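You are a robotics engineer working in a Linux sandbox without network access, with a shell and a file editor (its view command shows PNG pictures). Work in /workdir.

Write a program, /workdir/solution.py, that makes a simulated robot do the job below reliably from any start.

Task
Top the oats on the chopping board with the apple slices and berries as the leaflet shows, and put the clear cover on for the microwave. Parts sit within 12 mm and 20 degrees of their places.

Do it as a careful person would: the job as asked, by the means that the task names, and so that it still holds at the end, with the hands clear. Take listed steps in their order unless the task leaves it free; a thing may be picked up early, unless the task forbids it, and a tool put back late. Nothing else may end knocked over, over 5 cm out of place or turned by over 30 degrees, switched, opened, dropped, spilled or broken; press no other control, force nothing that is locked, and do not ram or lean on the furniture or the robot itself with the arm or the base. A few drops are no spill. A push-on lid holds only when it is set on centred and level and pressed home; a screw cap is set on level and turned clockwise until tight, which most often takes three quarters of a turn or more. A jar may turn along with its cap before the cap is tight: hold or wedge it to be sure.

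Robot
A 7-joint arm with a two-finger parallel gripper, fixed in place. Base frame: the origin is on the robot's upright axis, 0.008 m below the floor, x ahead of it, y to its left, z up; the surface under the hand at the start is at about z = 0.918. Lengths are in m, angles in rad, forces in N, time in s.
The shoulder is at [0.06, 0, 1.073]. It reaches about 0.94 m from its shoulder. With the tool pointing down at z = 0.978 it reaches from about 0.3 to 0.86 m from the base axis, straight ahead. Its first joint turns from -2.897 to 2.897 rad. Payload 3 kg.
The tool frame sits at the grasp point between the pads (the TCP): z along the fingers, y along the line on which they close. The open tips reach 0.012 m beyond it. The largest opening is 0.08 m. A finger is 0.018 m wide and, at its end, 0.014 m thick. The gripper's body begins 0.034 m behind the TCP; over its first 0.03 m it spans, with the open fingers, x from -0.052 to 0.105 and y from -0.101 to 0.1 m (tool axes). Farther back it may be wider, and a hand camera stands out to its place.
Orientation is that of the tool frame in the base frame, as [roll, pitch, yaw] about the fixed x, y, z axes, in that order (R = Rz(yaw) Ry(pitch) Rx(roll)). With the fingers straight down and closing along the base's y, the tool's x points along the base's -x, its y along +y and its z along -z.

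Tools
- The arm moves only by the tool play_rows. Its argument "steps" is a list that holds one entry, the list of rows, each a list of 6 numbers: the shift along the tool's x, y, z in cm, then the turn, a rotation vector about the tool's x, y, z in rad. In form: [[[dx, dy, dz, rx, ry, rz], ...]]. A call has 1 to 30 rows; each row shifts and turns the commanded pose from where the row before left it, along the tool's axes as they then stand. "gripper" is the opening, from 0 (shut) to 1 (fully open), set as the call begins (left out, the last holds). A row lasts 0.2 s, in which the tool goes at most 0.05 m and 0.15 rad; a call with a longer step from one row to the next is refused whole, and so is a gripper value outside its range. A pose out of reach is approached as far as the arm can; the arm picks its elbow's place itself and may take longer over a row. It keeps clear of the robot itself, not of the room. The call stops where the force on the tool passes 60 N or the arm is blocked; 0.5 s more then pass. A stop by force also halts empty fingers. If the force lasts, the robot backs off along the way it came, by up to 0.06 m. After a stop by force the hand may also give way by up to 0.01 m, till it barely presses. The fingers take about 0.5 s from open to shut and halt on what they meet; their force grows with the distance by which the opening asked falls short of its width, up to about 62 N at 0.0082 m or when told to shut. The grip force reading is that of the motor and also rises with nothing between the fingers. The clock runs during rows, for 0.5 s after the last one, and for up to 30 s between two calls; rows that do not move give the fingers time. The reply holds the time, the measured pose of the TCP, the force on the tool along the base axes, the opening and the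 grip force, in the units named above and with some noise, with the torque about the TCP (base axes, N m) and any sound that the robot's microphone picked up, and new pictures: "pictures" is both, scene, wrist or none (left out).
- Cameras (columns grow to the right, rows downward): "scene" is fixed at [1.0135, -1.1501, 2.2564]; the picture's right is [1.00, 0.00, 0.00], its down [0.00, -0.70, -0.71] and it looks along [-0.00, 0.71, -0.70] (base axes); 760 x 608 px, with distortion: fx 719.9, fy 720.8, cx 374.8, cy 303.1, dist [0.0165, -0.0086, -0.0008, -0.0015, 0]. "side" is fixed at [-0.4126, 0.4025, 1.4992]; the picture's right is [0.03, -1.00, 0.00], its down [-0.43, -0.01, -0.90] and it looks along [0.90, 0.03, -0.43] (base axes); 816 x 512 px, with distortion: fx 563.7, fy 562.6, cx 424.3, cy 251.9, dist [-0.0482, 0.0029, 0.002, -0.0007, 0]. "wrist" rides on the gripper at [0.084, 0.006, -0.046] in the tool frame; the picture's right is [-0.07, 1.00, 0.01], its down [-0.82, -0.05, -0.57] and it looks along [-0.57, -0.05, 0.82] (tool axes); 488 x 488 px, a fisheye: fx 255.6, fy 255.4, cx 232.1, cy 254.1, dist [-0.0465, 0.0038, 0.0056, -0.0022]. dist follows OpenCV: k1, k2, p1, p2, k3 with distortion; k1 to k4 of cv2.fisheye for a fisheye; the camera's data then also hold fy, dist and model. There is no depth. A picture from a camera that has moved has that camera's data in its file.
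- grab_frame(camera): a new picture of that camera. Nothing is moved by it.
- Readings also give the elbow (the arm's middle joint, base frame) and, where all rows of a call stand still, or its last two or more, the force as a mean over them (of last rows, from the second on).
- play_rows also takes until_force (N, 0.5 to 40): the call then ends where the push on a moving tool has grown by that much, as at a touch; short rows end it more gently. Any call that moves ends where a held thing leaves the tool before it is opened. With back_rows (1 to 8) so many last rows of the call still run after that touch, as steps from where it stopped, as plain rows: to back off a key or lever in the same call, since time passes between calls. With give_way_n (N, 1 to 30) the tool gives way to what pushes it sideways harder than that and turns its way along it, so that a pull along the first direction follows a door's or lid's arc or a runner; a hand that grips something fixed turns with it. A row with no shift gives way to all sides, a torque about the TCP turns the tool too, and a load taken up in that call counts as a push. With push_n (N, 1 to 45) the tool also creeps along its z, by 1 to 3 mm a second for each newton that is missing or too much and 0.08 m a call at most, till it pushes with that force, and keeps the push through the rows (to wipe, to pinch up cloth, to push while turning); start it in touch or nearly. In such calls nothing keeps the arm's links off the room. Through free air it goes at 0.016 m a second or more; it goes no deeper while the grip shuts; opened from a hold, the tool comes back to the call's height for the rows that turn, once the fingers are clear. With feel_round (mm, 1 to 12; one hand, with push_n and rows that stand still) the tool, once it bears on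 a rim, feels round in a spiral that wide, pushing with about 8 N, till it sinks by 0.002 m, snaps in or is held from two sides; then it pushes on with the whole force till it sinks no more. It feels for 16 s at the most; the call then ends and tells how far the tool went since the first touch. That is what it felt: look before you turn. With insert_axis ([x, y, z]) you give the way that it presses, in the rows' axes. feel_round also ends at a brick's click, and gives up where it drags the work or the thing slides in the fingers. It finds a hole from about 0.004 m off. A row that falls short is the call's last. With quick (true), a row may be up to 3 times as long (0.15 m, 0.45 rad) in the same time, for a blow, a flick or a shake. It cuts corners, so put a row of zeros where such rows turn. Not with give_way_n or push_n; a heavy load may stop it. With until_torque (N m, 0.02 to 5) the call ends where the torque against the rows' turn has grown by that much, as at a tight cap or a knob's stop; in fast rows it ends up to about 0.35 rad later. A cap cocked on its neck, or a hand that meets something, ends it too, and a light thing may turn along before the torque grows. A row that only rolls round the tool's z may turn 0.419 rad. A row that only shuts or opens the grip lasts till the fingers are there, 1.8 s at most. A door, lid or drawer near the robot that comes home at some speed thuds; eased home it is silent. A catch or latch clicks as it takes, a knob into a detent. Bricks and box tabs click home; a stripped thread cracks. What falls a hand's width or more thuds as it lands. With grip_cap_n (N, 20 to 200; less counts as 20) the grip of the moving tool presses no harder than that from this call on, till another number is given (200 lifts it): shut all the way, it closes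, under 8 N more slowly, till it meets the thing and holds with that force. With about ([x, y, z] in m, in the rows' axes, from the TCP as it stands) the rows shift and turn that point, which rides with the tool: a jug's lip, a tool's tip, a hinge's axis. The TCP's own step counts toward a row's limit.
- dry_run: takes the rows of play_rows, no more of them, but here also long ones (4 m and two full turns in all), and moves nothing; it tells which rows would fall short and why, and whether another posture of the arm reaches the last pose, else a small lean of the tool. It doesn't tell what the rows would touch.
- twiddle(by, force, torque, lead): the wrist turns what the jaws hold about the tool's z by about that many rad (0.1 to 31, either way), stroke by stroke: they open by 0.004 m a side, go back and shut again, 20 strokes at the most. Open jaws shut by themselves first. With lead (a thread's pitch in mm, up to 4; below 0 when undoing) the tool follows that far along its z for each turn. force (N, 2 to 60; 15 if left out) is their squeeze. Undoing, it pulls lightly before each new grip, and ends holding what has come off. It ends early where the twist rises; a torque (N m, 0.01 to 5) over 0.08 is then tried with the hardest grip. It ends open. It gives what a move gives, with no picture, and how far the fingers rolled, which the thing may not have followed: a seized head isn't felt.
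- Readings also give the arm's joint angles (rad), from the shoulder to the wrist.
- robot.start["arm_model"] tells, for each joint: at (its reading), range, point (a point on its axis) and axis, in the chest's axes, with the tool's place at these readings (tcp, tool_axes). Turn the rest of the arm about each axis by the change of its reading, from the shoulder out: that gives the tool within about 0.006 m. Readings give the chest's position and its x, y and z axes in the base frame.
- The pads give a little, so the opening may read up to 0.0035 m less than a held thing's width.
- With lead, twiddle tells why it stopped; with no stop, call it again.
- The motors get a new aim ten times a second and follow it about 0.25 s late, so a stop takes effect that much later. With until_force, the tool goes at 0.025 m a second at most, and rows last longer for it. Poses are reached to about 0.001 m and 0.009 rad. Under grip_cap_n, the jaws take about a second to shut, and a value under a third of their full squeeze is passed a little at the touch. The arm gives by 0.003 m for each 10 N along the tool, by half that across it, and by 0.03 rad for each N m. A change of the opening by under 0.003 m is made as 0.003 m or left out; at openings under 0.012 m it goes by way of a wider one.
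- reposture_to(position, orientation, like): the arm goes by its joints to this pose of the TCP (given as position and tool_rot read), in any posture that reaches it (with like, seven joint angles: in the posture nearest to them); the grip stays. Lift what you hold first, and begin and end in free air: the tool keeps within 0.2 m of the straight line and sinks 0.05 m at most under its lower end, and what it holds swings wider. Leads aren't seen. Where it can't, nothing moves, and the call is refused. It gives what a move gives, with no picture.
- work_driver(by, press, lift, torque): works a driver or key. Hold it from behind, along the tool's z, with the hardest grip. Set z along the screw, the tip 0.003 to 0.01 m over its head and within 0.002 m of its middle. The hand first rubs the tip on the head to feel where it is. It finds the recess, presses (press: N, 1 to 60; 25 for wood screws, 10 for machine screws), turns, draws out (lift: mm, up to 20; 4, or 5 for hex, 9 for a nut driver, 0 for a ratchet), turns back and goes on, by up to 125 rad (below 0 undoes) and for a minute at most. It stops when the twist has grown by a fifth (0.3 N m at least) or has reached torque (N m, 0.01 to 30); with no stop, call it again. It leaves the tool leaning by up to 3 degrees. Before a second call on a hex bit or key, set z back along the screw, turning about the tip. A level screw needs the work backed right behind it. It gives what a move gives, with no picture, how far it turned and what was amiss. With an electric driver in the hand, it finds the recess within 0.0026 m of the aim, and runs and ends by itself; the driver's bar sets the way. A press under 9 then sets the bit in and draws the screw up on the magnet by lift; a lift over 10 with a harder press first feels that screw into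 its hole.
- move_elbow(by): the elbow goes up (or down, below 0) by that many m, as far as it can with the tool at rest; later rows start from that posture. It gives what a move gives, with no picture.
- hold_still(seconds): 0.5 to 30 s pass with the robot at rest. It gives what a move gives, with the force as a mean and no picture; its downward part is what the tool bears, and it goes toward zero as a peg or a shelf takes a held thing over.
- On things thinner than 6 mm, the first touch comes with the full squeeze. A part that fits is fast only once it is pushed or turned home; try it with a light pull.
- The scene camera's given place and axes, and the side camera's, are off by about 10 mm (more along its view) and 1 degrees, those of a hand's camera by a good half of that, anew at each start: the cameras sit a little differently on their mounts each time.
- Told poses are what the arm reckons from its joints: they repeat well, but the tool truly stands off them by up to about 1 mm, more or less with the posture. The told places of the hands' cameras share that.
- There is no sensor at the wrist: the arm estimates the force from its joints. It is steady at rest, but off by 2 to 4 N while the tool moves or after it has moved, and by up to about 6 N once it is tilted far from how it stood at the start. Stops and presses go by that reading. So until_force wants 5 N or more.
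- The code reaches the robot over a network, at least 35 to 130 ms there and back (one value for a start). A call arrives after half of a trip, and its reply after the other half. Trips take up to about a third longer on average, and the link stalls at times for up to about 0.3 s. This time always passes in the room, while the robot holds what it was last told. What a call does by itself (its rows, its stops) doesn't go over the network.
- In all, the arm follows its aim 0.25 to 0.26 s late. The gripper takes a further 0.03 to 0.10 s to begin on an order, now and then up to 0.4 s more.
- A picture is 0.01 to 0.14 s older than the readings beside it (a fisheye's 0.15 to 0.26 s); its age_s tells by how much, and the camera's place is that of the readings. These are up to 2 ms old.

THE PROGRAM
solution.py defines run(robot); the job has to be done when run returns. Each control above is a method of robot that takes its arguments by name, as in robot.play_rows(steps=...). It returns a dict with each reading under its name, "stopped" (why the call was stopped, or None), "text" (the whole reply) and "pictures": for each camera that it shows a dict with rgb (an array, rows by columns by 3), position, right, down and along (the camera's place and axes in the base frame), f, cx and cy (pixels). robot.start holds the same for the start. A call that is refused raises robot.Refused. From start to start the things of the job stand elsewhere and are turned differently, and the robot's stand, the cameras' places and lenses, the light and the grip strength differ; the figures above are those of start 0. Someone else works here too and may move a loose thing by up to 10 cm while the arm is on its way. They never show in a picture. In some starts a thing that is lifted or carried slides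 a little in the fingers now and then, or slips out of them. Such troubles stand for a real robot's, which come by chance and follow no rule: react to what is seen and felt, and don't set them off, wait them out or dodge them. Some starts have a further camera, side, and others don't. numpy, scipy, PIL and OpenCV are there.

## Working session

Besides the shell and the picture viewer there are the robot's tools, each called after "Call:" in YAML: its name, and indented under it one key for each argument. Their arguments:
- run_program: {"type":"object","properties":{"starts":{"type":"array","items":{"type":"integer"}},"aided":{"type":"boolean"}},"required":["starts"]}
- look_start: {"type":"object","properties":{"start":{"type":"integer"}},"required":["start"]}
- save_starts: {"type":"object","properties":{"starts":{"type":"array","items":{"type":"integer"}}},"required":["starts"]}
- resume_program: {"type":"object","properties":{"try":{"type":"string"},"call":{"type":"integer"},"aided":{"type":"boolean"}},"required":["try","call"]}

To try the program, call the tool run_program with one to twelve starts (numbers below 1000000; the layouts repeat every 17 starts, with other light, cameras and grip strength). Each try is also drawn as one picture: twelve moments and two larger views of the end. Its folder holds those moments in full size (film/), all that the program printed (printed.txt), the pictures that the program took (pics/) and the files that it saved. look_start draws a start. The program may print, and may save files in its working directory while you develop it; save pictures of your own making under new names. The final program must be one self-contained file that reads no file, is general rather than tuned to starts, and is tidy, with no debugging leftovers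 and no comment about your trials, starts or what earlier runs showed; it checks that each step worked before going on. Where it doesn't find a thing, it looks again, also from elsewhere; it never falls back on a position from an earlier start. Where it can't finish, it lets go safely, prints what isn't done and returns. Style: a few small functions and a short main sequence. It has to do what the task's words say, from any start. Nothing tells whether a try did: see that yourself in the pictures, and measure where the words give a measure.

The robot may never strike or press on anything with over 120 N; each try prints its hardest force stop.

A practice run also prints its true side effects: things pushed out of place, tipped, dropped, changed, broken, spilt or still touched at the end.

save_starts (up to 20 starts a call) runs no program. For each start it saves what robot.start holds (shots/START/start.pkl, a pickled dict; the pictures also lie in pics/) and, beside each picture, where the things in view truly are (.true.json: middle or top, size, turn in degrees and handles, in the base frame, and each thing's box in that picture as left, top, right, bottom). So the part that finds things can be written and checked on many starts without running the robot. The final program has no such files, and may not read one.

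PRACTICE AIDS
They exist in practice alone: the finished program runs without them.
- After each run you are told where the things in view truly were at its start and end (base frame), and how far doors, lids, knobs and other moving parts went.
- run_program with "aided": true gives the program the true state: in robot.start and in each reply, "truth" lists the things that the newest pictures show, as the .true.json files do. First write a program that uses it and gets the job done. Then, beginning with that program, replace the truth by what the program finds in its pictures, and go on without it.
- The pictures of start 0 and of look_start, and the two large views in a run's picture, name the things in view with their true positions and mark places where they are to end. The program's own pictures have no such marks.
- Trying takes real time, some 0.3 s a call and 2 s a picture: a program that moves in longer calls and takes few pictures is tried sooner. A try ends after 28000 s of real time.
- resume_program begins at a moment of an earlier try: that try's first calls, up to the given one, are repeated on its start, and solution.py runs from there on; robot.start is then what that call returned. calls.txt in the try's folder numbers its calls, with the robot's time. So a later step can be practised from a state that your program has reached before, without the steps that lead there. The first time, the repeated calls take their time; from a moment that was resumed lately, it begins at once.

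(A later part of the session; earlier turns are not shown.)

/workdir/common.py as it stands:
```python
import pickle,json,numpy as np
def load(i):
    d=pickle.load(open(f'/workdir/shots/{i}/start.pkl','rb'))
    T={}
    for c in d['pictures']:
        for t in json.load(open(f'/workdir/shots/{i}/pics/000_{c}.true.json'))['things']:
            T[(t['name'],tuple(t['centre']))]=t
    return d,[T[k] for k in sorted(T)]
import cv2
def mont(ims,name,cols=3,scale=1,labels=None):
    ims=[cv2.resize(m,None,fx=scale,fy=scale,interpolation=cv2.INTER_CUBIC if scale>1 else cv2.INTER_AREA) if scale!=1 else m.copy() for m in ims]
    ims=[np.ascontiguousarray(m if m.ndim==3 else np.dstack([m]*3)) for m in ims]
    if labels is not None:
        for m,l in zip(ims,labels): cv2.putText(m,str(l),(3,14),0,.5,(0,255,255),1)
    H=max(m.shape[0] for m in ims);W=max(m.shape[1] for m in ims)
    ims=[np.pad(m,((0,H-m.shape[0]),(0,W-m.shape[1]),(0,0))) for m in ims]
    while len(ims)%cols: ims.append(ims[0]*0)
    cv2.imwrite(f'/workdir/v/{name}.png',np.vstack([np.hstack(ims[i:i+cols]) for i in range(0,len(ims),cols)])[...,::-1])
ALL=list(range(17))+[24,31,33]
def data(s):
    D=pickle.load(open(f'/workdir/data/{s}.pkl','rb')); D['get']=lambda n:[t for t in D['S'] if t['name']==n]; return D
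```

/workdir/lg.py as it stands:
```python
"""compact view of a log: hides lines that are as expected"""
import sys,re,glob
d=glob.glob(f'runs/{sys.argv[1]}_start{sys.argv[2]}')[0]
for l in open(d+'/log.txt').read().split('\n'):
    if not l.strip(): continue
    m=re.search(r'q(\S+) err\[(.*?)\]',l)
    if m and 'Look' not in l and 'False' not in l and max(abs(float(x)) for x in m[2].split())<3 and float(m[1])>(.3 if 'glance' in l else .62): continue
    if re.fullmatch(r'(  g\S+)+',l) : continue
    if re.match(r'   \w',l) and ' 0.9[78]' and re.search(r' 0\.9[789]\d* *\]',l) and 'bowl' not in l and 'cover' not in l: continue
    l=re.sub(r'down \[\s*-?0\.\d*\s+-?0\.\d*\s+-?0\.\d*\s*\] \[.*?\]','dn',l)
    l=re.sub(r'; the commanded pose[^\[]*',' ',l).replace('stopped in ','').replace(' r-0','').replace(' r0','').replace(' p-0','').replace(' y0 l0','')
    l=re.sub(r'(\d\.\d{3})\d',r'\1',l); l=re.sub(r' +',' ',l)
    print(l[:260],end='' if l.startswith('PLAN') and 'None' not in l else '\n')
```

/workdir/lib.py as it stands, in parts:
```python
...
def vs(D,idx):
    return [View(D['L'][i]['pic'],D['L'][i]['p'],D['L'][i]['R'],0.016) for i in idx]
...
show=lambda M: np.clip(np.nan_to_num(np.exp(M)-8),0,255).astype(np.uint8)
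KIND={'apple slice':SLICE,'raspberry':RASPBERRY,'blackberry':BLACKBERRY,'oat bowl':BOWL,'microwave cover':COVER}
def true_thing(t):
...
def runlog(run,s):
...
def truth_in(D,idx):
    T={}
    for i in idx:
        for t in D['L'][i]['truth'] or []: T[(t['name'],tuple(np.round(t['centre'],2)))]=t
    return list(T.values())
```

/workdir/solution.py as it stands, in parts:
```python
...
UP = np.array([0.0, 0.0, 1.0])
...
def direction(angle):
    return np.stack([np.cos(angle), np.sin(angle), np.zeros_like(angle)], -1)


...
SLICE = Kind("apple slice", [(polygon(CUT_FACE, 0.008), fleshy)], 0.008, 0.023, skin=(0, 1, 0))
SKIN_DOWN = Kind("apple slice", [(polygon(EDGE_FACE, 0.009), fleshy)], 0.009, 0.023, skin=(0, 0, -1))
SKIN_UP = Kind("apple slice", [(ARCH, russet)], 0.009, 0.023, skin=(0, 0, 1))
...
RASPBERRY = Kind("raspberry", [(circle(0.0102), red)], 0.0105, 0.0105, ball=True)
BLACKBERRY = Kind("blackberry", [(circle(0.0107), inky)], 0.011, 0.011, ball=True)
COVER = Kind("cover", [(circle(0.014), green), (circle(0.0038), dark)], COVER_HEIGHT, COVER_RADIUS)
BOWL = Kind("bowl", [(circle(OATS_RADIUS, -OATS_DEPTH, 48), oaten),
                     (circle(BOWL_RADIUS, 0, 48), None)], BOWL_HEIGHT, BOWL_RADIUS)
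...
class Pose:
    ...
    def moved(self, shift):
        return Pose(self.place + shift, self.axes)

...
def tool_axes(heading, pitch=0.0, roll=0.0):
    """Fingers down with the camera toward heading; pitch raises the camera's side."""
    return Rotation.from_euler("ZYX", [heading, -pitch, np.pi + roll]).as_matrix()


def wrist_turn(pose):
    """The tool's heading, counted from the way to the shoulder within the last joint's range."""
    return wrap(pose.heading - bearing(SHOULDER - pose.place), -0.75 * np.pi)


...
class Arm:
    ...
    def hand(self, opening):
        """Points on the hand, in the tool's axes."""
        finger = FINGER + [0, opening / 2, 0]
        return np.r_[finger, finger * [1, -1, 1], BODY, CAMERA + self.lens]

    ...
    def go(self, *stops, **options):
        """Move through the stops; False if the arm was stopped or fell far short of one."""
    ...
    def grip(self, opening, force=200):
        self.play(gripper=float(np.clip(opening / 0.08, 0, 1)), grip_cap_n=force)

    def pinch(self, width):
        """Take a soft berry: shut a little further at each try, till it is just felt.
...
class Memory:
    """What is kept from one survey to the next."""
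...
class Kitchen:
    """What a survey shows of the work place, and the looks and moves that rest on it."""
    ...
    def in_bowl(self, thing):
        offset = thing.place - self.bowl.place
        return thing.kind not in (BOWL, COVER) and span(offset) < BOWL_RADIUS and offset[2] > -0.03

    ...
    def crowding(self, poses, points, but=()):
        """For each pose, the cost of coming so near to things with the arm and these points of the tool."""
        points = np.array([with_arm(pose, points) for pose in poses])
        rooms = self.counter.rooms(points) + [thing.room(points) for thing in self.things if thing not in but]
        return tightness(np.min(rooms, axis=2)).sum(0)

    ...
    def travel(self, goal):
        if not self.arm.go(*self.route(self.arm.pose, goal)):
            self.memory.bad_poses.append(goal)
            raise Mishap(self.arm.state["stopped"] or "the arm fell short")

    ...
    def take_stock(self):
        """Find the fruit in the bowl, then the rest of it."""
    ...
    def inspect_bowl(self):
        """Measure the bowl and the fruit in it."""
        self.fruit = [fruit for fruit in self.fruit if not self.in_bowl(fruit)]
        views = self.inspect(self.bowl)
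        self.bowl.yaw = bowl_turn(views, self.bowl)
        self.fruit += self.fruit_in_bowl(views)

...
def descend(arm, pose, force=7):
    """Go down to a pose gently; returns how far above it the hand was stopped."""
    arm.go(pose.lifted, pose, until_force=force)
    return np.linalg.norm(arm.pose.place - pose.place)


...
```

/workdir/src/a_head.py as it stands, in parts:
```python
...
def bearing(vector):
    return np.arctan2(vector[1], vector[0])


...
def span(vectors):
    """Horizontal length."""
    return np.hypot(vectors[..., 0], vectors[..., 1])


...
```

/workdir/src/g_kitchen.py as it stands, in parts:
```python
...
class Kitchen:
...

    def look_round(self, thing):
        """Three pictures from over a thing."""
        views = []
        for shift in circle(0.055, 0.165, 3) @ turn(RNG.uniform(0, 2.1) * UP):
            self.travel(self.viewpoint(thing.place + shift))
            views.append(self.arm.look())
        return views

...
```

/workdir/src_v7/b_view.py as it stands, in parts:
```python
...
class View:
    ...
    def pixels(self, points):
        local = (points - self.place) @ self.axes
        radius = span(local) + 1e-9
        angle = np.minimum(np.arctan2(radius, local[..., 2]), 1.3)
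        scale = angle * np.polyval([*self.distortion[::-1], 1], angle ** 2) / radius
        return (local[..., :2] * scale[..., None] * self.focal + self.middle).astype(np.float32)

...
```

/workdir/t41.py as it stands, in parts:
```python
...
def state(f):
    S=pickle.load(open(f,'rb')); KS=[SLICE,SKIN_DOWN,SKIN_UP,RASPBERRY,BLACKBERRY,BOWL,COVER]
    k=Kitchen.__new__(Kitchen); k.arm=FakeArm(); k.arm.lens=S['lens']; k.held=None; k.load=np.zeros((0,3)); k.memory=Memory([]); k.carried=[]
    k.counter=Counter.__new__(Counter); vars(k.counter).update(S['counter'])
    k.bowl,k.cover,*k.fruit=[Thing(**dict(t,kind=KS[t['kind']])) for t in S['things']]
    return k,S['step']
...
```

```bash
cd /workdir && python3 lg.py 051 3104 2>/dev/null | sed -n 56,75p | cut -c1-220; cat t42.py
```

```text
 g34.0>33.8@0.1 dn g25.0>24.8@0.1Looking again: drop.
SURVEY 591 0.918 41 
 bowl [0.528 0.384 0.999 ] y319 l0 q0.71 
 cover [0.460 0.520 0.998 ] q0.82 
PLAN 591 t 1101.3 blackberry None
PLAN 601 t 1128.0 apple slice [0.541 0.343 1. ] h-74 w71 wd0.018 sl0.006 c0.37 -> [0.632 0.237 0.948 ] h-90 w67 dn g0.0>17.6@18.5 dn g25.0>24.7@0.1 g0.0>0.0@40.0 g25.0>25.0@0.1
PLAN 637 t 1174.7 apple slice [0.632 0.239 0.947 ] h-90 w68 wd0.018 sl0.013 c0.00 -> [0.542 0.345 1.001 ] h-71 w73 dn g0.0>17.6@20.1 B dn B g25.0>24.7@0.1 g0.0>0.0@39.9 g25.0>25.0@0.1
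PLAN 667 t 1212.2 blackberry None
PLAN 676 t 1236.6 apple slice [0.542 0.344 1. ] h-73 w72 wd0.018 sl0.006 c0.33 -> [0.632 0.237 0.948 ] h-90 w67 dn g0.0>17.6@19.1 dn g25.0>24.7@0.0 g0.0>0.0@19.2 g25.0>25.0@0.1
PLAN 713 t 1283.6 apple slice [0.632 0.238 0.947 ] h-88 w69 wd0.018 sl0.013 c0.00 -> [0.541 0.346 1.001 ] h-72 w72 dn g0.0>17.6@19.6 B SLID[-3. -1. 1.] down [-0.2 -0.5 1.2] [0.8, 0.6, 0.0] B g25.0>24.7@0.0 g0.0>0.0@39.2 
PLAN 744 t 1321.1 blackberry None
PLAN 753 t 1344.7 apple slice [0.541 0.344 1. ] h-73 w71 wd0.018 sl0.006 c0.61 -> [0.632 0.234 0.948 ] h-90 w68 dn g0.0>17.6@19.8 down [-1.1 -0.3 -0.4] [0.6, -1.1, 0.5] g25.0>24.7@0.0 g0.0>0.0@40.2 g25.0>25.0@0.0
PLAN 788 t 1390.9 apple slice [0.631 0.237 0.947 ] h-88 w69 wd0.018 sl0.013 c0.00 -> [0.541 0.345 1.001 ] h-71 w73 down [ 0.4 -0.4 -1.1] [1.7, 0.4, 1.9] g0.0>17.6@19.8 B dn B g25.0>24.7@0.0 g0.0>0.0@40.4 g25.0>25.0@0.1
PLAN 817 t 1427.8 blackberry None
PLAN 825 t 1451.9 apple slice [0.541 0.345 1. ] h-73 w72 wd0.018 sl0.006 c0.37 -> [0.632 0.237 0.948 ] h-90 w67 dn g0.0>17.6@19.7 dn g25.0>24.7@0.0 g0.0>0.0@39.8 g25.0>25.0@0.1
PLAN 860 t 1496.6 apple slice [0.631 0.238 0.947 ] h-88 w70 wd0.018 sl0.013 c0.00 -> [0.541 0.345 1.001 ] h-72 w72 dn g0.0>17.6@19.8 B dn B g25.0>24.7@0.1 g0.0>0.0@40.2 g25.0>25.0@0.1
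PLAN 886 t 1531.1 blackberry None
PLAN 895 t 1556.9 apple slice [0.540 0.344 1. ] h-73 w71 wd0.018 sl0.006 c0.43 -> [0.632 0.237 0.948 ] h-90 w67 dn g0.0>17.6@18.6 dn g25.0>24.7@0.0 g0.0>0.0@40.4 g25.0>25.0@0.1
PLAN 929 t 1604.0 apple slice [0.632 0.238 0.947 ] h-88 w69 wd0.018 sl0.013 c0.00 -> [0.542 0.345 1.001 ] h-71 w73 dn g0.0>17.6@20.4 B dn B g25.0>24.7@0.0 g0.0>0.0@39.3 g25.0>25.0@0.1
PLAN 959 t 1641.4 blackberry None
"""whole-plan kinematic simulation with random disturbances: t42.py seeds..."""
from t41 import *
import lib
cv2.setNumThreads(1)
LENS=[(lambda l:(np.array(l['pic']['position'])-l['p'])@l['R'])(pickle.load(open(f,'rb'))['L'][0]) for f in []]
def settle(k,t,axes):
    if t.kind in SLICES:
        s=axes@t.kind.skin
        if abs(s[2])<.6: t.kind,t.yaw=SLICE,bearing(s)-np.pi/2
        else: t.kind,t.yaw=(SKIN_UP if s[2]>0 else SKIN_DOWN),bearing(axes[:,0])
    t.lean=np.zeros(2); t.place[2]=(k.bowl.place[2]-OATS_DEPTH if k.in_bowl(t) else k.counter.support(t.place))+t.kind.height
def shove(k,t,R):
    for _ in range(50):
        d=R.uniform(.03,.1)*direction(R.uniform(0,7)); p=t.place+d; r=t.kind.radius
        if all(o.gap(p)>r+.008 for o in k.things if o is not t and not k.in_bowl(o)) and k.counter.leeway(p)>r+.01 and abs(k.counter.inset(p))>.6*r and span(p-SHOULDER)<.87 and (k.counter.inset(p)>0)==(k.counter.inset(t.place)>0):
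            for o in [o for o in k.fruit if t is k.bowl and k.in_bowl(o)]+[t]: o.place=o.place+d
            return True
def simulate(k,R,movers):
    log=[]; k.inspect=lambda t:None; k.inspect_bowl=lambda:None
    def carry(k,t,goals):
        G=goals(); p=plan(k,t,ranked_grasps(k,t),G); n=t.kind.name[0]
        if not p: log.append(n+'?'); return False
        if len(log) in movers:
            x=k.bowl if R.random()<.25 else t; shove(k,x,R); log.append('~'+x.kind.name[:2]); k.carried=[]; raise Mishap('moved')
        g,r=p; M=r.axes@g.pose.axes.T; k.carried.append(t); axes=M@t.axes
        t.place=r.place+M@(t.place-g.pose.place)+R.normal(0,.0007,3)
        if t.kind is not COVER or span(t.place-k.bowl.place)>.05: settle(k,t,axes)
        log.append((n.upper() if span(t.place-k.bowl.place)<.07 else n+'_'*int(k.counter.inset(t.place)<0))+(f'{g.cost:.1f}' if g.cost>1.5 else '')); return True
    def slide(k,goal):
        way=(goal.place-k.bowl.place)*[1,1,0]; climbs=k.counter.inset(k.bowl.place)<0<k.counter.inset(goal.place)
        G=[g for g in ranked_grasps(k,k.bowl) if not climbs or (g.pose.place-k.bowl.place)@way>.06*span(way)]
        if not plan(k,k.bowl,G,[goal]): log.append('O?'); return False
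        d=goal.place-k.bowl.place+R.normal(0,.001,3)*[1,1,0]
        for o in [o for o in k.fruit if k.in_bowl(o)]+[k.bowl]: o.place=o.place+d
        k.bowl.lean=np.zeros(2); log.append('O'); return True
    lib.carry,lib.slide_bowl=carry,slide; lib.MOST_MOVES=22; bad=0
    while bad<2:
        try:
            settle_bowl(k); top_oats(k); put_cover_on(k)
            return ('ok  ' if span(k.cover.place-k.bowl.place)<.01 else 'FAIL'),log
        except Mishap as m:
            if str(m)!='moved': log.append(f'[{m}]'); bad+=1
    return 'FAIL',log
def case(seed):
    R=np.random.default_rng(seed); k,D=fake(seed%17); k.arm.lens=np.array([.09,0,-.045])+R.uniform(-.007,.007,3); k.counter.chart(k.things)
    if seed%17 in(13,16): k.bowl.lean=np.array([.01,0])
    for t in k.things: t.quality=R.uniform(.8,1); t.place=t.place+R.normal(0,.001,3)*[1,1,0]
    return k,R,set(R.integers(0,12,R.integers(0,3)).tolist())
if __name__=='__main__':
    for a in sys.argv[1:]:
        t=time.time(); r,log=simulate(*((state(a)[0],np.random.default_rng(0),()) if 'pkl' in a else case(int(a))))
        print(r,a,f'L{int(a)%17}' if a.isdigit() else '',*log,f't{time.time()-t:.0f}',flush=True)
```

```bash
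cd /workdir && export OMP_NUM_THREADS=1 OPENBLAS_NUM_THREADS=1; cat t41.py; cat > t58.py <<'EOF'
from lib import *
for s,n in ((3101,504),(3104,591)):
    D=runlog('051',s)
    idx=[i for i,l in enumerate(D['L']) if n-14<l['n']<=n and 'look_round' in l['tag']]
    print(s,idx)
    T=truth_in(D,idx)
    b=[t for t in T if t['name']=='oat bowl'][0]
    for t in T:
        if t['name'] in KIND:
            d=np.array(t['centre'])-b['centre']; print(t['name'],np.round(t['centre'],4),'r',round(span(d)*1000,1),'ang',round(np.degrees(bearing(d))-b['yaw'])%360,t['yaw'],t.get('tilt'),t.get('size'))
    V=vs(D,idx); ims=[]
    for v in V:
        c=v.pixels(np.array(b['centre'])+[0,0,.02]).astype(int); im=np.pad(v.rgb,((200,200),(200,200),(0,0))); c=np.clip(c,-100,588)+200; h=125
        ims.append(im[c[1]-h:c[1]+h,c[0]-h:c[0]+h])
    mont(ims,f'crop{s}',3,1.6,list(idx))
EOF
python3 t58.py
```

```text
from lib import *
def state(f):
    S=pickle.load(open(f,'rb')); KS=[SLICE,SKIN_DOWN,SKIN_UP,RASPBERRY,BLACKBERRY,BOWL,COVER]
    k=Kitchen.__new__(Kitchen); k.arm=FakeArm(); k.arm.lens=S['lens']; k.held=None; k.load=np.zeros((0,3)); k.memory=Memory([]); k.carried=[]
    k.counter=Counter.__new__(Counter); vars(k.counter).update(S['counter'])
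    k.bowl,k.cover,*k.fruit=[Thing(**dict(t,kind=KS[t['kind']])) for t in S['things']]
    return k,S['step']
if __name__=='__main__':
    k,step=state('runs/043_start2012/k1.pkl'); print('lens',k.arm.lens,'step',step)
    f=[x for x in k.fruit if abs(x.place[0]-.668)<.01][0]; m=pattern(k.bowl)[step]
    G=ranked_grasps(k,f); A=[g for g in G if g.width<.02]; print(len(G),len(A),sorted({pp(g.pose)[8:] for g in A}))
    for each in (f,m):
      for h in (0,np.pi):
        for pitch in (-.3,0,.3):
            p=Pose(each.place+.007*UP,each.axes@tool_axes(h,pitch)); P=with_arm(p,k.arm.hand(.028))[None]
            print(pp(p),'strain',round(strain(p),2),round(strain(p.hover),2),np.round([x.min() for x in k.counter.rooms(P)+[x.room(P) for x in k.things if x is not f]],1)[:8])
    R=[(round(g.cost+r[0][0],2),pp(g.pose),g.width,pp(r[0][1])) for g in G[::5] for r in [ranked_releases(k,f,g,topping_goals(m))] if r]; print(len(R),sorted(R)[:3])
    print([(round(g.cost,2),g.place.round(2)[:2].tolist(),round(np.degrees(bearing(g.axes[:,0])))) for g in sorted(regrip_goals(k,f,m),key=lambda g:g.cost)[:14]])
    c=k.counter; im=np.dstack([np.clip(c.clutter*3000,0,255),(c.inset(c.cells)>0)*80,(c.off_leaflet(c.cells)<0)*150]).astype(np.uint8)
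    for t in k.things: cv2.circle(im,tuple(((c.from_board(t.place)+c.HALF)/c.CELL).astype(int)),int(t.kind.radius/c.CELL),(255,255,255),1)
    mont([im[::-1]],'map',1,1.5)
3101 [141, 142, 143]
oat bowl [0.548 0.357 0.954] r 0.0 ang 33 -33.0 0 [0.15, 0.148, 0.067]
apple slice [0.571 0.393 0.981] r 42.7 ang 90 57.0 0 [0.046, 0.018, 0.016]
blackberry [0.542 0.302 0.984] r 55.3 ang 297 -154.0 0 [0.022, 0.021, 0.022]
apple slice [0.504 0.36  0.981] r 44.1 ang 209 176.0 0 [0.046, 0.018, 0.016]
blackberry [0.799 0.248 0.917] r 273.6 ang 10 -121.0 0 [0.022, 0.021, 0.022]
apple slice [0.567 0.32  0.981] r 41.6 ang 330 -61.0 0 [0.046, 0.018, 0.016]
blackberry [0.527 0.395 0.984] r 43.4 ang 152 140.0 0 [0.022, 0.021, 0.022]
raspberry [0.547 0.356 0.983] r 1.4 ang 258 -73.0 0 [0.021, 0.02, 0.021]
microwave cover [0.431 0.503 0.953] r 187.1 ang 162 -20.0 0 [0.163, 0.161, 0.066]
3104 [166, 167, 168]
oat bowl [0.528 0.385 0.965] r 0.0 ang 41 -41.0 0 [0.15, 0.148, 0.067]
apple slice [0.541 0.343 0.992] r 44.0 ang 328 -72.0 0 [0.046, 0.018, 0.016]
blackberry [0.516 0.424 0.996] r 40.8 ang 148 174.0 0 [0.022, 0.021, 0.022]
apple slice [0.551 0.419 0.992] r 41.0 ang 97 43.0 0 [0.046, 0.018, 0.016]
blackberry [0.58  0.36  0.995] r 57.7 ang 15 -121.0 129 [0.022, 0.021, 0.022]
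apple slice [0.489 0.391 0.992] r 39.5 ang 212 169.0 0 [0.046, 0.018, 0.016]
blackberry [0.5   0.351 0.996] r 44.0 ang 272 155.0 0 [0.022, 0.021, 0.022]
raspberry [0.531 0.387 0.995] r 3.6 ang 75 177.0 0 [0.021, 0.02, 0.021]
microwave cover [0.46  0.521 0.964] r 152.1 ang 158 53.0 0 [0.163, 0.161, 0.066]
```

View /workdir/v/crop3101.png

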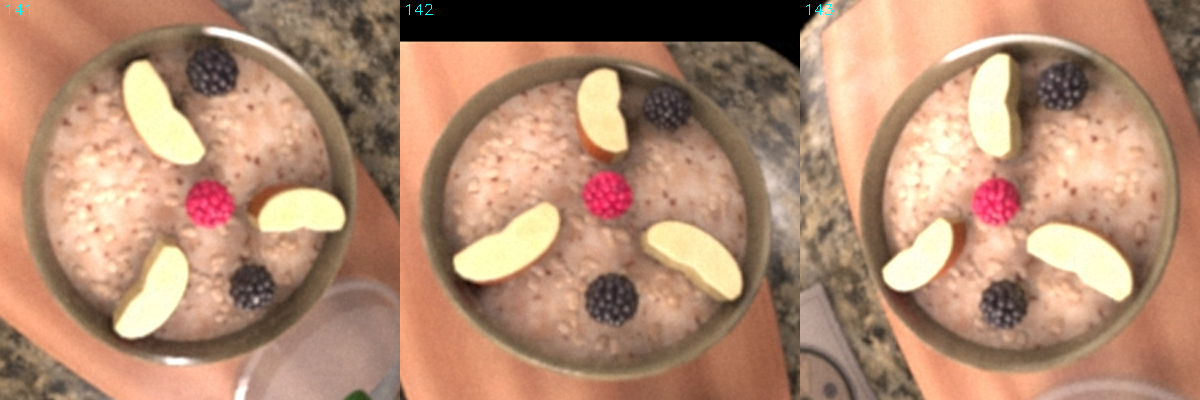

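View /workdir/v/crop3104.png

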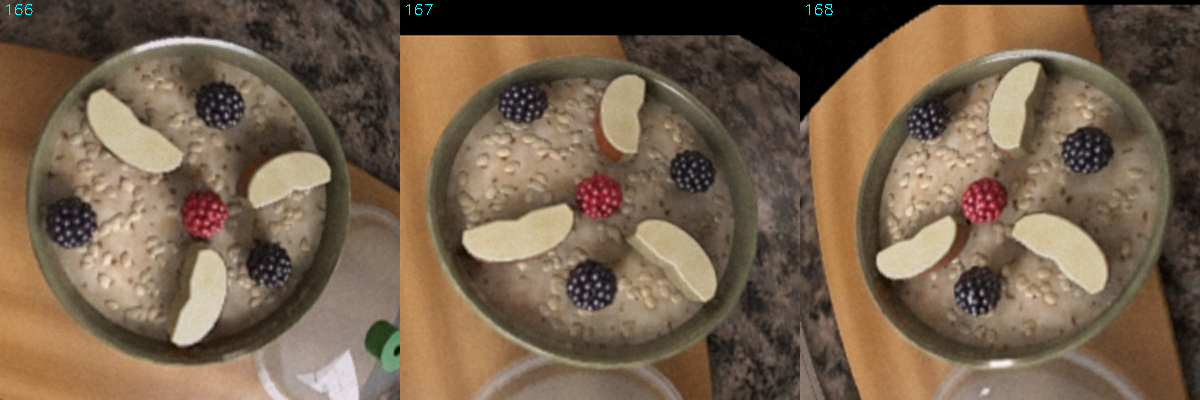

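```bash
cd /workdir; ls exp; sed -n 500,512p runs/051_start3101/calls.txt | cut -c1-150
```

```text
base.py
e1.py
e10.py
e11.py
e12.py
e13.py
e14.py
e15.py
e16.py
e17.py
e2.py
e3.py
e4.py
e5.py
e6.py
e7.py
500 949.5 s play_rows
501 950.2 s play_rows
502 952.0 s play_rows
503 952.7 s play_rows
504 954.1 s play_rows
505 954.8 s play_rows
506 975.2 s play_rows
507 976.0 s play_rows
508 976.7 s play_rows
509 977.9 s play_rows
510 978.6 s play_rows
511 980.0 s play_rows
512 980.7 s play_rows
```

```bash
cd /workdir && cat exp/e16.py | head -60; grep -l "left the tool" runs/*/log.txt | wc -l; ls runs/*/log.txt | wc -l; grep -H "left the tool" runs/0[3-5]*/log.txt | grep -v "^runs/051" | sed 's/.*runs\///' | cut -c1-20,60-330 | tail -40
```

```text
def _run(robot):
    arm, memory = Arm(robot), Memory([])
    k = Kitchen(arm, memory); k.take_stock()
    sp = k.counter.spots(.2, .005); sp = sp[(span(sp - k.bowl.place) > .06) & (span(sp - k.cover.place) > COVER_RADIUS)]
    L = [l for l in k.likeliest(k.past_bowl(k.views), SLICE, sp, .005, 7) if apart(l, k.fruit)]
    for f in [l for l in L if l.kind is SKIN_UP][:4] + [l for l in L if l.kind is not SKIN_UP][:2]:
        print('\nLEAD', _d(f).split('err')[0]); k.fruit.append(f)
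        try: k.inspect(f); print(' ACCEPTED')
        except Mishap as m: pass
        k.fruit.remove(f)
33
131
033_start205/log.txt7]  g28.0>27.6@0.2  g25.2>24.4@0.0  STOP 267 stopped in row 1: the held thing left the tool; the commanded pose is now the measured one [0.6786, 0.1414, 0.9159] [-0.8, -0.3, 2.3] 0.0221 1.8
033_start208/log.txt8]  g28.0>28.1@0.1  g25.7>24.8@0.1  g22.4>22.0@0.5  g27.0>27.0@0.1  g24.6>24.1@0.1  STOP 351 stopped in row 1: the held thing left the tool; the commanded pose is now the measured one [0.4081, 0.2876, 0.9355] [0.3, 0.0, 0.6] 0.0212 1.6
034_start116/log.txt]  g0.0>44.1@16.6  STOP 100 stopped in row 2: the held thing left the tool; the commanded pose is now the measured one [0.2382, 0.3924, 1.0304] [-0.6, 0.4, 0.3] 0.0325 0.1
034_start116/log.txt in row 2: the held thing left the tool; the commanded pose is now the measured one.
034_start204/log.txt]  g28.0>27.9@0.1  g25.5>24.9@0.0  g22.5>22.1@0.7  g27.1>27.1@0.0  g24.7>24.1@0.1  g21.7>21.6@0.7  g26.6>26.6@0.1  g24.2>23.6@0.1  g21.2>21.3@1.8  STOP 329 stopped in row 1: the held thing left the tool; the commanded pose is now the measured one [0.5812, 0.5618, 0.9623]
037_start116/log.txt1]  g0.0>44.1@16.8  STOP 92 stopped in row 2: the held thing left the tool; the commanded pose is now the measured one [0.6015, 0.2724, 0.9849] [-2.2, -0.1, 0.8] 0.0345 0.1
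037_start116/log.txt52.5@0.0Looking again: stopped in row 2: the held thing left the tool; the commanded pose is now the measured one.
038_start301/log.txt.8]  g0.0>44.5@17.8  STOP 106 stopped in row 2: the held thing left the tool; the commanded pose is now the measured one [0.6633, 0.3891, 0.9666] [0.3, 0.1, 0.0] 0.0282 0.0
039_start306/log.txt]  g28.0>27.9@0.0  g25.5>25.1@0.0  g22.7>22.0@0.7  g27.0>27.2@0.0  g24.8>24.1@0.0  STOP 320 stopped in row 1: the held thing left the tool; the commanded pose is now the measured one [0.4667, 0.2597, 0.9333] [1.0, -0.1, 2.0] 0.0215 2.1
039_start308/log.txtg28.0>28.2@0.0  g25.8>25.1@0.0  g22.7>22.1@0.0  g27.1>27.0@0.1  g24.6>24.2@0.1  g21.8>21.4@0.7  g26.4>26.6@0.0  g24.2>23.5@0.2  STOP 394 stopped in row 1: the held thing left the tool; the commanded pose is now the measured one [0.7679, 0.4182, 0.9486] [0.9, 0.3, 0.8] 0.
039_start309/log.txt0]  g0.0>25.2@16.1  STOP 352 stopped in row 2: the held thing left the tool; the commanded pose is now the measured one [0.4103, 0.5459, 1.061] [1.0, -0.9, 1.0] 0.0195 0.0
039_start313/log.txtg28.0>28.5@0.2  g26.1>25.5@0.1  g23.1>22.6@0.0  g27.6>27.4@0.0  g25.0>24.4@0.0  g22.0>21.5@0.6  g26.5>26.6@0.0  g24.2>23.7@0.0  STOP 370 stopped in row 1: the held thing left the tool; the commanded pose is now the measured one [0.7992, 0.2476, 0.9231] [-0.4, 1.2, 0.0] 0
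039_start316/log.txt.1]  g28.0>27.8@0.1  g25.4>24.8@0.0  g22.4>21.8@0.0  g26.8>26.8@0.0  g24.4>23.8@0.1  g21.4>20.8@0.5  g25.8>25.8@0.1  g23.4>22.8@0.0  g20.4>20.0@0.3  g25.0>25.2@0.1  g22.8>22.0@0.0  STOP 301 stopped in row 1: the held thing left the tool; the commanded pose is now the mea
040_start1006/log.tx0.4]  g27.0>26.9@0.0  g24.5>24.1@0.0  g21.7>21.1@0.0  g26.1>25.8@0.1  g23.4>23.1@0.0  g20.7>20.1@0.4  g25.1>25.2@0.1  g22.8>22.1@0.0  STOP 256 stopped in row 1: the held thing left the tool; the commanded pose is now the measured one [0.6709, 0.3475, 0.9292] [-0.2, 1.8, 
040_start1007/log.tx.8]  g28.0>28.5@0.0  g26.1>25.6@0.0  g23.2>22.4@0.0  g27.4>27.5@0.1  g25.1>24.6@0.1  g22.2>21.8@0.5  g26.8>26.6@0.0  g24.2>23.7@0.1  g21.3>20.8@0.7  g25.8>25.9@0.0  g23.5>23.0@0.1  STOP 281 stopped in row 1: the held thing left the tool; the commanded pose is now the mea
040_start1011/log.tx.1]  g0.0>17.9@17.2  STOP 173 stopped in row 2: the held thing left the tool; the commanded pose is now the measured one [0.5391, 0.2585, 1.0257] [0.2, -1.6, -0.3] 0.0 14.1
046_start2005/log.tx4]  g27.0>26.9@0.0  g24.5>24.0@0.1  g21.6>21.1@0.2  g26.1>25.9@0.0  g23.5>23.0@0.1  g20.6>20.2@0.5  g25.2>25.3@0.2  g22.9>22.1@0.1  STOP 279 stopped in row 1: the held thing left the tool; the commanded pose is now the measured one [0.6195, 0.3979, 0.9355] [1.7, 1.4, 1.6
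046_start2105/log.tx  g27.0>27.0@0.1  g24.6>24.1@0.1  g21.7>20.9@0.1  g25.9>26.1@0.0  g23.7>22.9@0.1  g20.5>20.3@0.6  g25.3>25.2@0.0  g22.8>22.3@0.0  STOP 316 stopped in row 1: the held thing left the tool; the commanded pose is now the measured one [0.4359, 0.6375, 0.9186] [1.0, -1.1, 1.0]
050_start3008/log.tx-0.8]  STOP 132 stopped in row 1: the held thing left the tool; the commanded pose is now the measured one [0.6015, 0.52, 0.9219] [0.2, -1.0, -1.2] 0.0292 0.1
050_start3008/log.tx1.0]  g28.0>28.0@0.1  g25.6>25.2@0.1  g22.8>22.0@0.3  g27.0>27.2@0.1  g24.8>24.0@0.1  g21.6>21.2@0.6  g26.2>26.4@0.1  g24.0>23.2@0.0  STOP 272 stopped in row 1: the held thing left the tool; the commanded pose is now the measured one [0.5969, 0.4578, 0.9359] [0.7, -1.1, 
050_start3008/log.tx.6]  g0.0>25.6@19.2  STOP 383 stopped in row 2: the held thing left the tool; the commanded pose is now the measured one [0.3584, 0.4954, 1.0661] [0.6, -0.1, -0.7] 0.0168 0.1
```

```bash
cd /workdir
cat > exp/e18.py <<'EOF'


def _true(name, p):
    T = [t for t in _T['robot'].grab_frame(camera='scene')['truth'] + _T['robot'].grab_frame(camera='wrist')['truth'] if t['name'] == name]
    t = min(T, key=lambda t: span(np.array(t['centre']) - p)); return np.array(t['centre']), t.get('tilt')

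def _run(robot):
    _T['robot'] = robot
    arm, memory = Arm(robot), Memory([])
    k = Kitchen(arm, memory); k.inspect_bowl()
    for f in [f for f in k.fruit if f.kind.ball]:
        for tip in (0.0, 0.003, 0.005, 0.0065):
            p, tl = _true(f.kind.name, f.place)
            h = bearing(p - k.bowl.place) if span(p - k.bowl.place) > .02 else k.bowl.yaw + np.pi / 2
            poses = [Pose(p + (0.012 + tip) * UP, tool_axes(h + a)) for a in (0, np.pi)]
            pose = min(poses, key=lambda q: abs(wrist_turn(q) - np.pi / 4))
            w = 2 * np.sqrt(f.kind.radius ** 2 - tip ** 2)
            if not np.isfinite(k.crowding([pose], arm.hand(w + .006), [f])[0]):
                print('\nSKIP', f.kind.name, tip); continue
            arm.grip(w + .006); k.travel(pose.hover); descend(arm, pose); arm.pinch(w)
            o, g = arm.opening, arm.state['grasp_force']
            arm.go(pose.moved(.012 * UP)); q, tl2 = _true(f.kind.name, p)
            print('\nTEST', f.kind.name, 'tip', tip, 'w', round(w * 1000, 1), 'open', o, g, 'after', arm.opening, arm.state['grasp_force'], 'moved', ((q - p) * 1000).round(0), tl, tl2)
            arm.go(pose, until_force=7); arm.grip(.026); arm.go(pose.lifted, pose.hover)
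EOF
cat src/*.py dev.py exp/e18.py > solution.py; sed -n 598,604p runs/051_start3104/calls.txt
```

```text
598 1124.4 s play_rows
599 1125.2 s play_rows
600 1126.0 s play_rows
601 1127.2 s play_rows
602 1128.0 s play_rows
603 1129.1 s dry_run
604 1129.9 s play_rows
```

Call:
resume_program:
  try: "051_start3104"
  call: 590
  aided: true

```text
start 3104: the program ran to its end; ended at 1252 s after 140 calls; force stops 0; side effects: none; picture: runs/052_start3104/film.png
truly, at the start (base frame, m): oat bowl middle [0.585, 0.38, 0.965], turned -41.0 degrees; apple slice middle [0.613, 0.218, 0.939], turned -55.0 degrees; blackberry middle [0.646, 0.132, 0.929], turned 126.0 degrees; apple slice middle [0.706, 0.325, 0.939], turned 129.0 degrees; blackberry middle [0.669, 0.498, 0.929], turned -95.0 degrees; apple slice middle [0.782, 0.334, 0.939], turned 144.0 degrees; blackberry middle [0.854, 0.284, 0.929], turned -75.0 degrees; raspberry middle [0.657, 0.217, 0.942], turned -164.0 degrees; microwave cover middle [0.46, 0.521, 0.964], turned 53.0 degrees; chopping board middle [0.585, 0.394, 0.925], turned -49.0 degrees
truly, at the end (base frame, m): oat bowl middle [0.528, 0.385, 0.965], turned -41.0 degrees; apple slice middle [0.541, 0.343, 0.992], turned -72.0 degrees; blackberry middle [0.516, 0.424, 0.996], turned 174.0 degrees; apple slice middle [0.551, 0.419, 0.992], turned 43.0 degrees; blackberry middle [0.58, 0.361, 0.995], turned -121.0 degrees; apple slice middle [0.489, 0.391, 0.992], turned 169.0 degrees; blackberry middle [0.501, 0.35, 0.996], turned 159.0 degrees; raspberry middle [0.531, 0.387, 0.995], turned 177.0 degrees; microwave cover middle [0.46, 0.521, 0.964], turned 53.0 degrees; chopping board middle [0.585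, 0.394, 0.925], turned -49.0 degrees; apple middle [0.33, 0.604, 0.951], turned -158.0 degrees; leaflet middle [0.687, 0.674, 1.051], turned -49.0 degrees; spoon middle [0.864, 0.458, 0.926], turned -131.0 degrees; quarter-cup measure middle [0.908, 0.207, 0.929], turned 23.0 degrees
truly, parts that move: kitchen scale tare button slides from 0 (shut) to 2 (open) mm: -0 at the start, -0 to -0 on the way, -0 at the end
```

```bash
cd /workdir && grep -E "TEST|SKIP|Error|Trace" runs/052_start3104/log.txt | cut -c1-200
```

```text
SKIP raspberry 0.0
SKIP raspberry 0.003
SKIP raspberry 0.005
SKIP raspberry 0.0065
TEST blackberry tip 0.0 w 22.0 open 0.0211 0.8 after 0.0211 0.8 moved [ 0.  0. 12.] 0 0
TEST blackberry tip 0.003 w 21.2 open 0.0205 2.4 after 0.0205 3.1 moved [ 0.  0. 11.] 0 1
TEST blackberry tip 0.005 w 19.6 open 0.0178 1.4 after 0.0176 0.0 moved [0. 0. 0.] 0 0
TEST blackberry tip 0.0065 w 17.7 open 0.0149 1.1 after 0.0149 0.0 moved [-1.  0.  0.] 0 0
SKIP blackberry 0.0
SKIP blackberry 0.003
SKIP blackberry 0.005
SKIP blackberry 0.0065
SKIP blackberry 0.0
SKIP blackberry 0.003
SKIP blackberry 0.005
SKIP blackberry 0.0065
```

```bash
cd /workdir && cat > exp/e18.py <<'EOF'


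def _true(name, p):
    T = [t for t in _T['robot'].grab_frame(camera='wrist')['truth'] if t['name'] == name]
    t = min(T, key=lambda t: span(np.array(t['centre']) - p)); return np.array(t['centre']), t.get('tilt')

def _run(robot):
    _T['robot'] = robot
    arm, memory = Arm(robot), Memory([])
    k = Kitchen(arm, memory); k.take_stock()
    KS=[SLICE,SKIN_DOWN,SKIN_UP,RASPBERRY,BLACKBERRY,BOWL,COVER]
    pickle.dump(dict(lens=arm.lens, counter=vars(k.counter), step=6, things=[dict(vars(t), kind=KS.index(t.kind)) for t in k.things]), open('k1.pkl', 'wb'))
    for f in [f for f in k.fruit if f.kind.ball and k.in_bowl(f)]:
        p = f.place
        for tip in (0.0, 0.002, 0.003, 0.004, 0.005):
            h = bearing(p - k.bowl.place) if span(p - k.bowl.place) > .02 else k.bowl.yaw + np.pi / 2
            poses = [Pose(p + (0.012 + tip) * UP - .005 * direction(h) * (span(p - k.bowl.place) > .05), tool_axes(h + a)) for a in (0, np.pi)]
            pose = min(poses, key=lambda q: abs(wrist_turn(q) - np.pi / 4))
            w = 2 * np.sqrt(f.kind.radius ** 2 - tip ** 2)
            if not np.isfinite(k.crowding([pose], arm.hand(w + .006), [f])[0]):
                print('\nSKIP', f.kind.name, tip); continue
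            arm.grip(w + .006); k.travel(pose.hover); p0, tl = _true(f.kind.name, p); d = descend(arm, pose); arm.pinch(w)
            o, g = arm.opening, arm.state['grasp_force']
            arm.go(pose.moved(.012 * UP)); q, tl2 = _true(f.kind.name, p)
            print('\nTEST', f.kind.name, 'r', round(span(p - k.bowl.place) * 1000), 'tip', tip, 'short', round(d * 1000, 1), 'w', round(w * 1000, 1), 'open', o, g, 'after', arm.opening, arm.state['grasp_force'], 'moved', ((q - p0) * 1000).round(0), tl, tl2, 'err', ((p - p0) * 1000).round(1))
            arm.go(pose, until_force=7); arm.grip(.026); arm.go(pose.lifted, pose.hover)
EOF
cat src/*.py dev.py exp/e18.py > solution.py
```

```text
(no output)
```

Call:
resume_program:
  try: "051_start3104"
  call: 590
  aided: true

```text
start 3104: the program ran to its end; ended at 1319 s after 174 calls; force stops 0; side effects: none; picture: runs/053_start3104/film.png
truly, at the start (base frame, m): oat bowl middle [0.585, 0.38, 0.965], turned -41.0 degrees; apple slice middle [0.613, 0.218, 0.939], turned -55.0 degrees; blackberry middle [0.646, 0.132, 0.929], turned 126.0 degrees; apple slice middle [0.706, 0.325, 0.939], turned 129.0 degrees; blackberry middle [0.669, 0.498, 0.929], turned -95.0 degrees; apple slice middle [0.782, 0.334, 0.939], turned 144.0 degrees; blackberry middle [0.854, 0.284, 0.929], turned -75.0 degrees; raspberry middle [0.657, 0.217, 0.942], turned -164.0 degrees; microwave cover middle [0.46, 0.521, 0.964], turned 53.0 degrees; chopping board middle [0.585, 0.394, 0.925], turned -49.0 degrees
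truly, at the end (base frame, m): oat bowl middle [0.529, 0.384, 0.965], turned -42.0 degrees; apple slice middle [0.541, 0.343, 0.992], turned -72.0 degrees; blackberry middle [0.516, 0.424, 0.996], turned 174.0 degrees; apple slice middle [0.551, 0.419, 0.992], turned 43.0 degrees; blackberry middle [0.58, 0.361, 0.995], turned -138.0 degrees; apple slice middle [0.489, 0.391, 0.992], turned 169.0 degrees; blackberry middle [0.501, 0.352, 0.996], turned 156.0 degrees; raspberry middle [0.531, 0.387, 0.995], turned 177.0 degrees; microwave cover middle [0.46, 0.521, 0.964], turned 53.0 degrees; chopping board middle [0.585, 0.394, 0.925], turned -49.0 degrees; spoon middle [0.864, 0.458, 0.926], turned -131.0 degrees; leaflet middle [0.687, 0.674, 1.051], turned -49.0 degrees; apple middle [0.33, 0.604, 0.951], turned -158.0 degrees; quarter-cup measure middle [0.908, 0.207, 0.929], turned 23.0 degrees; breakfast bowl middle [0.975, 0.371, 0.952], turned -179.0 degrees
truly, parts that move: kitchen scale tare button slides from 0 (shut) to 2 (open) mm: -0 at the start, -0 to -0 on the way, -0 at the end
```

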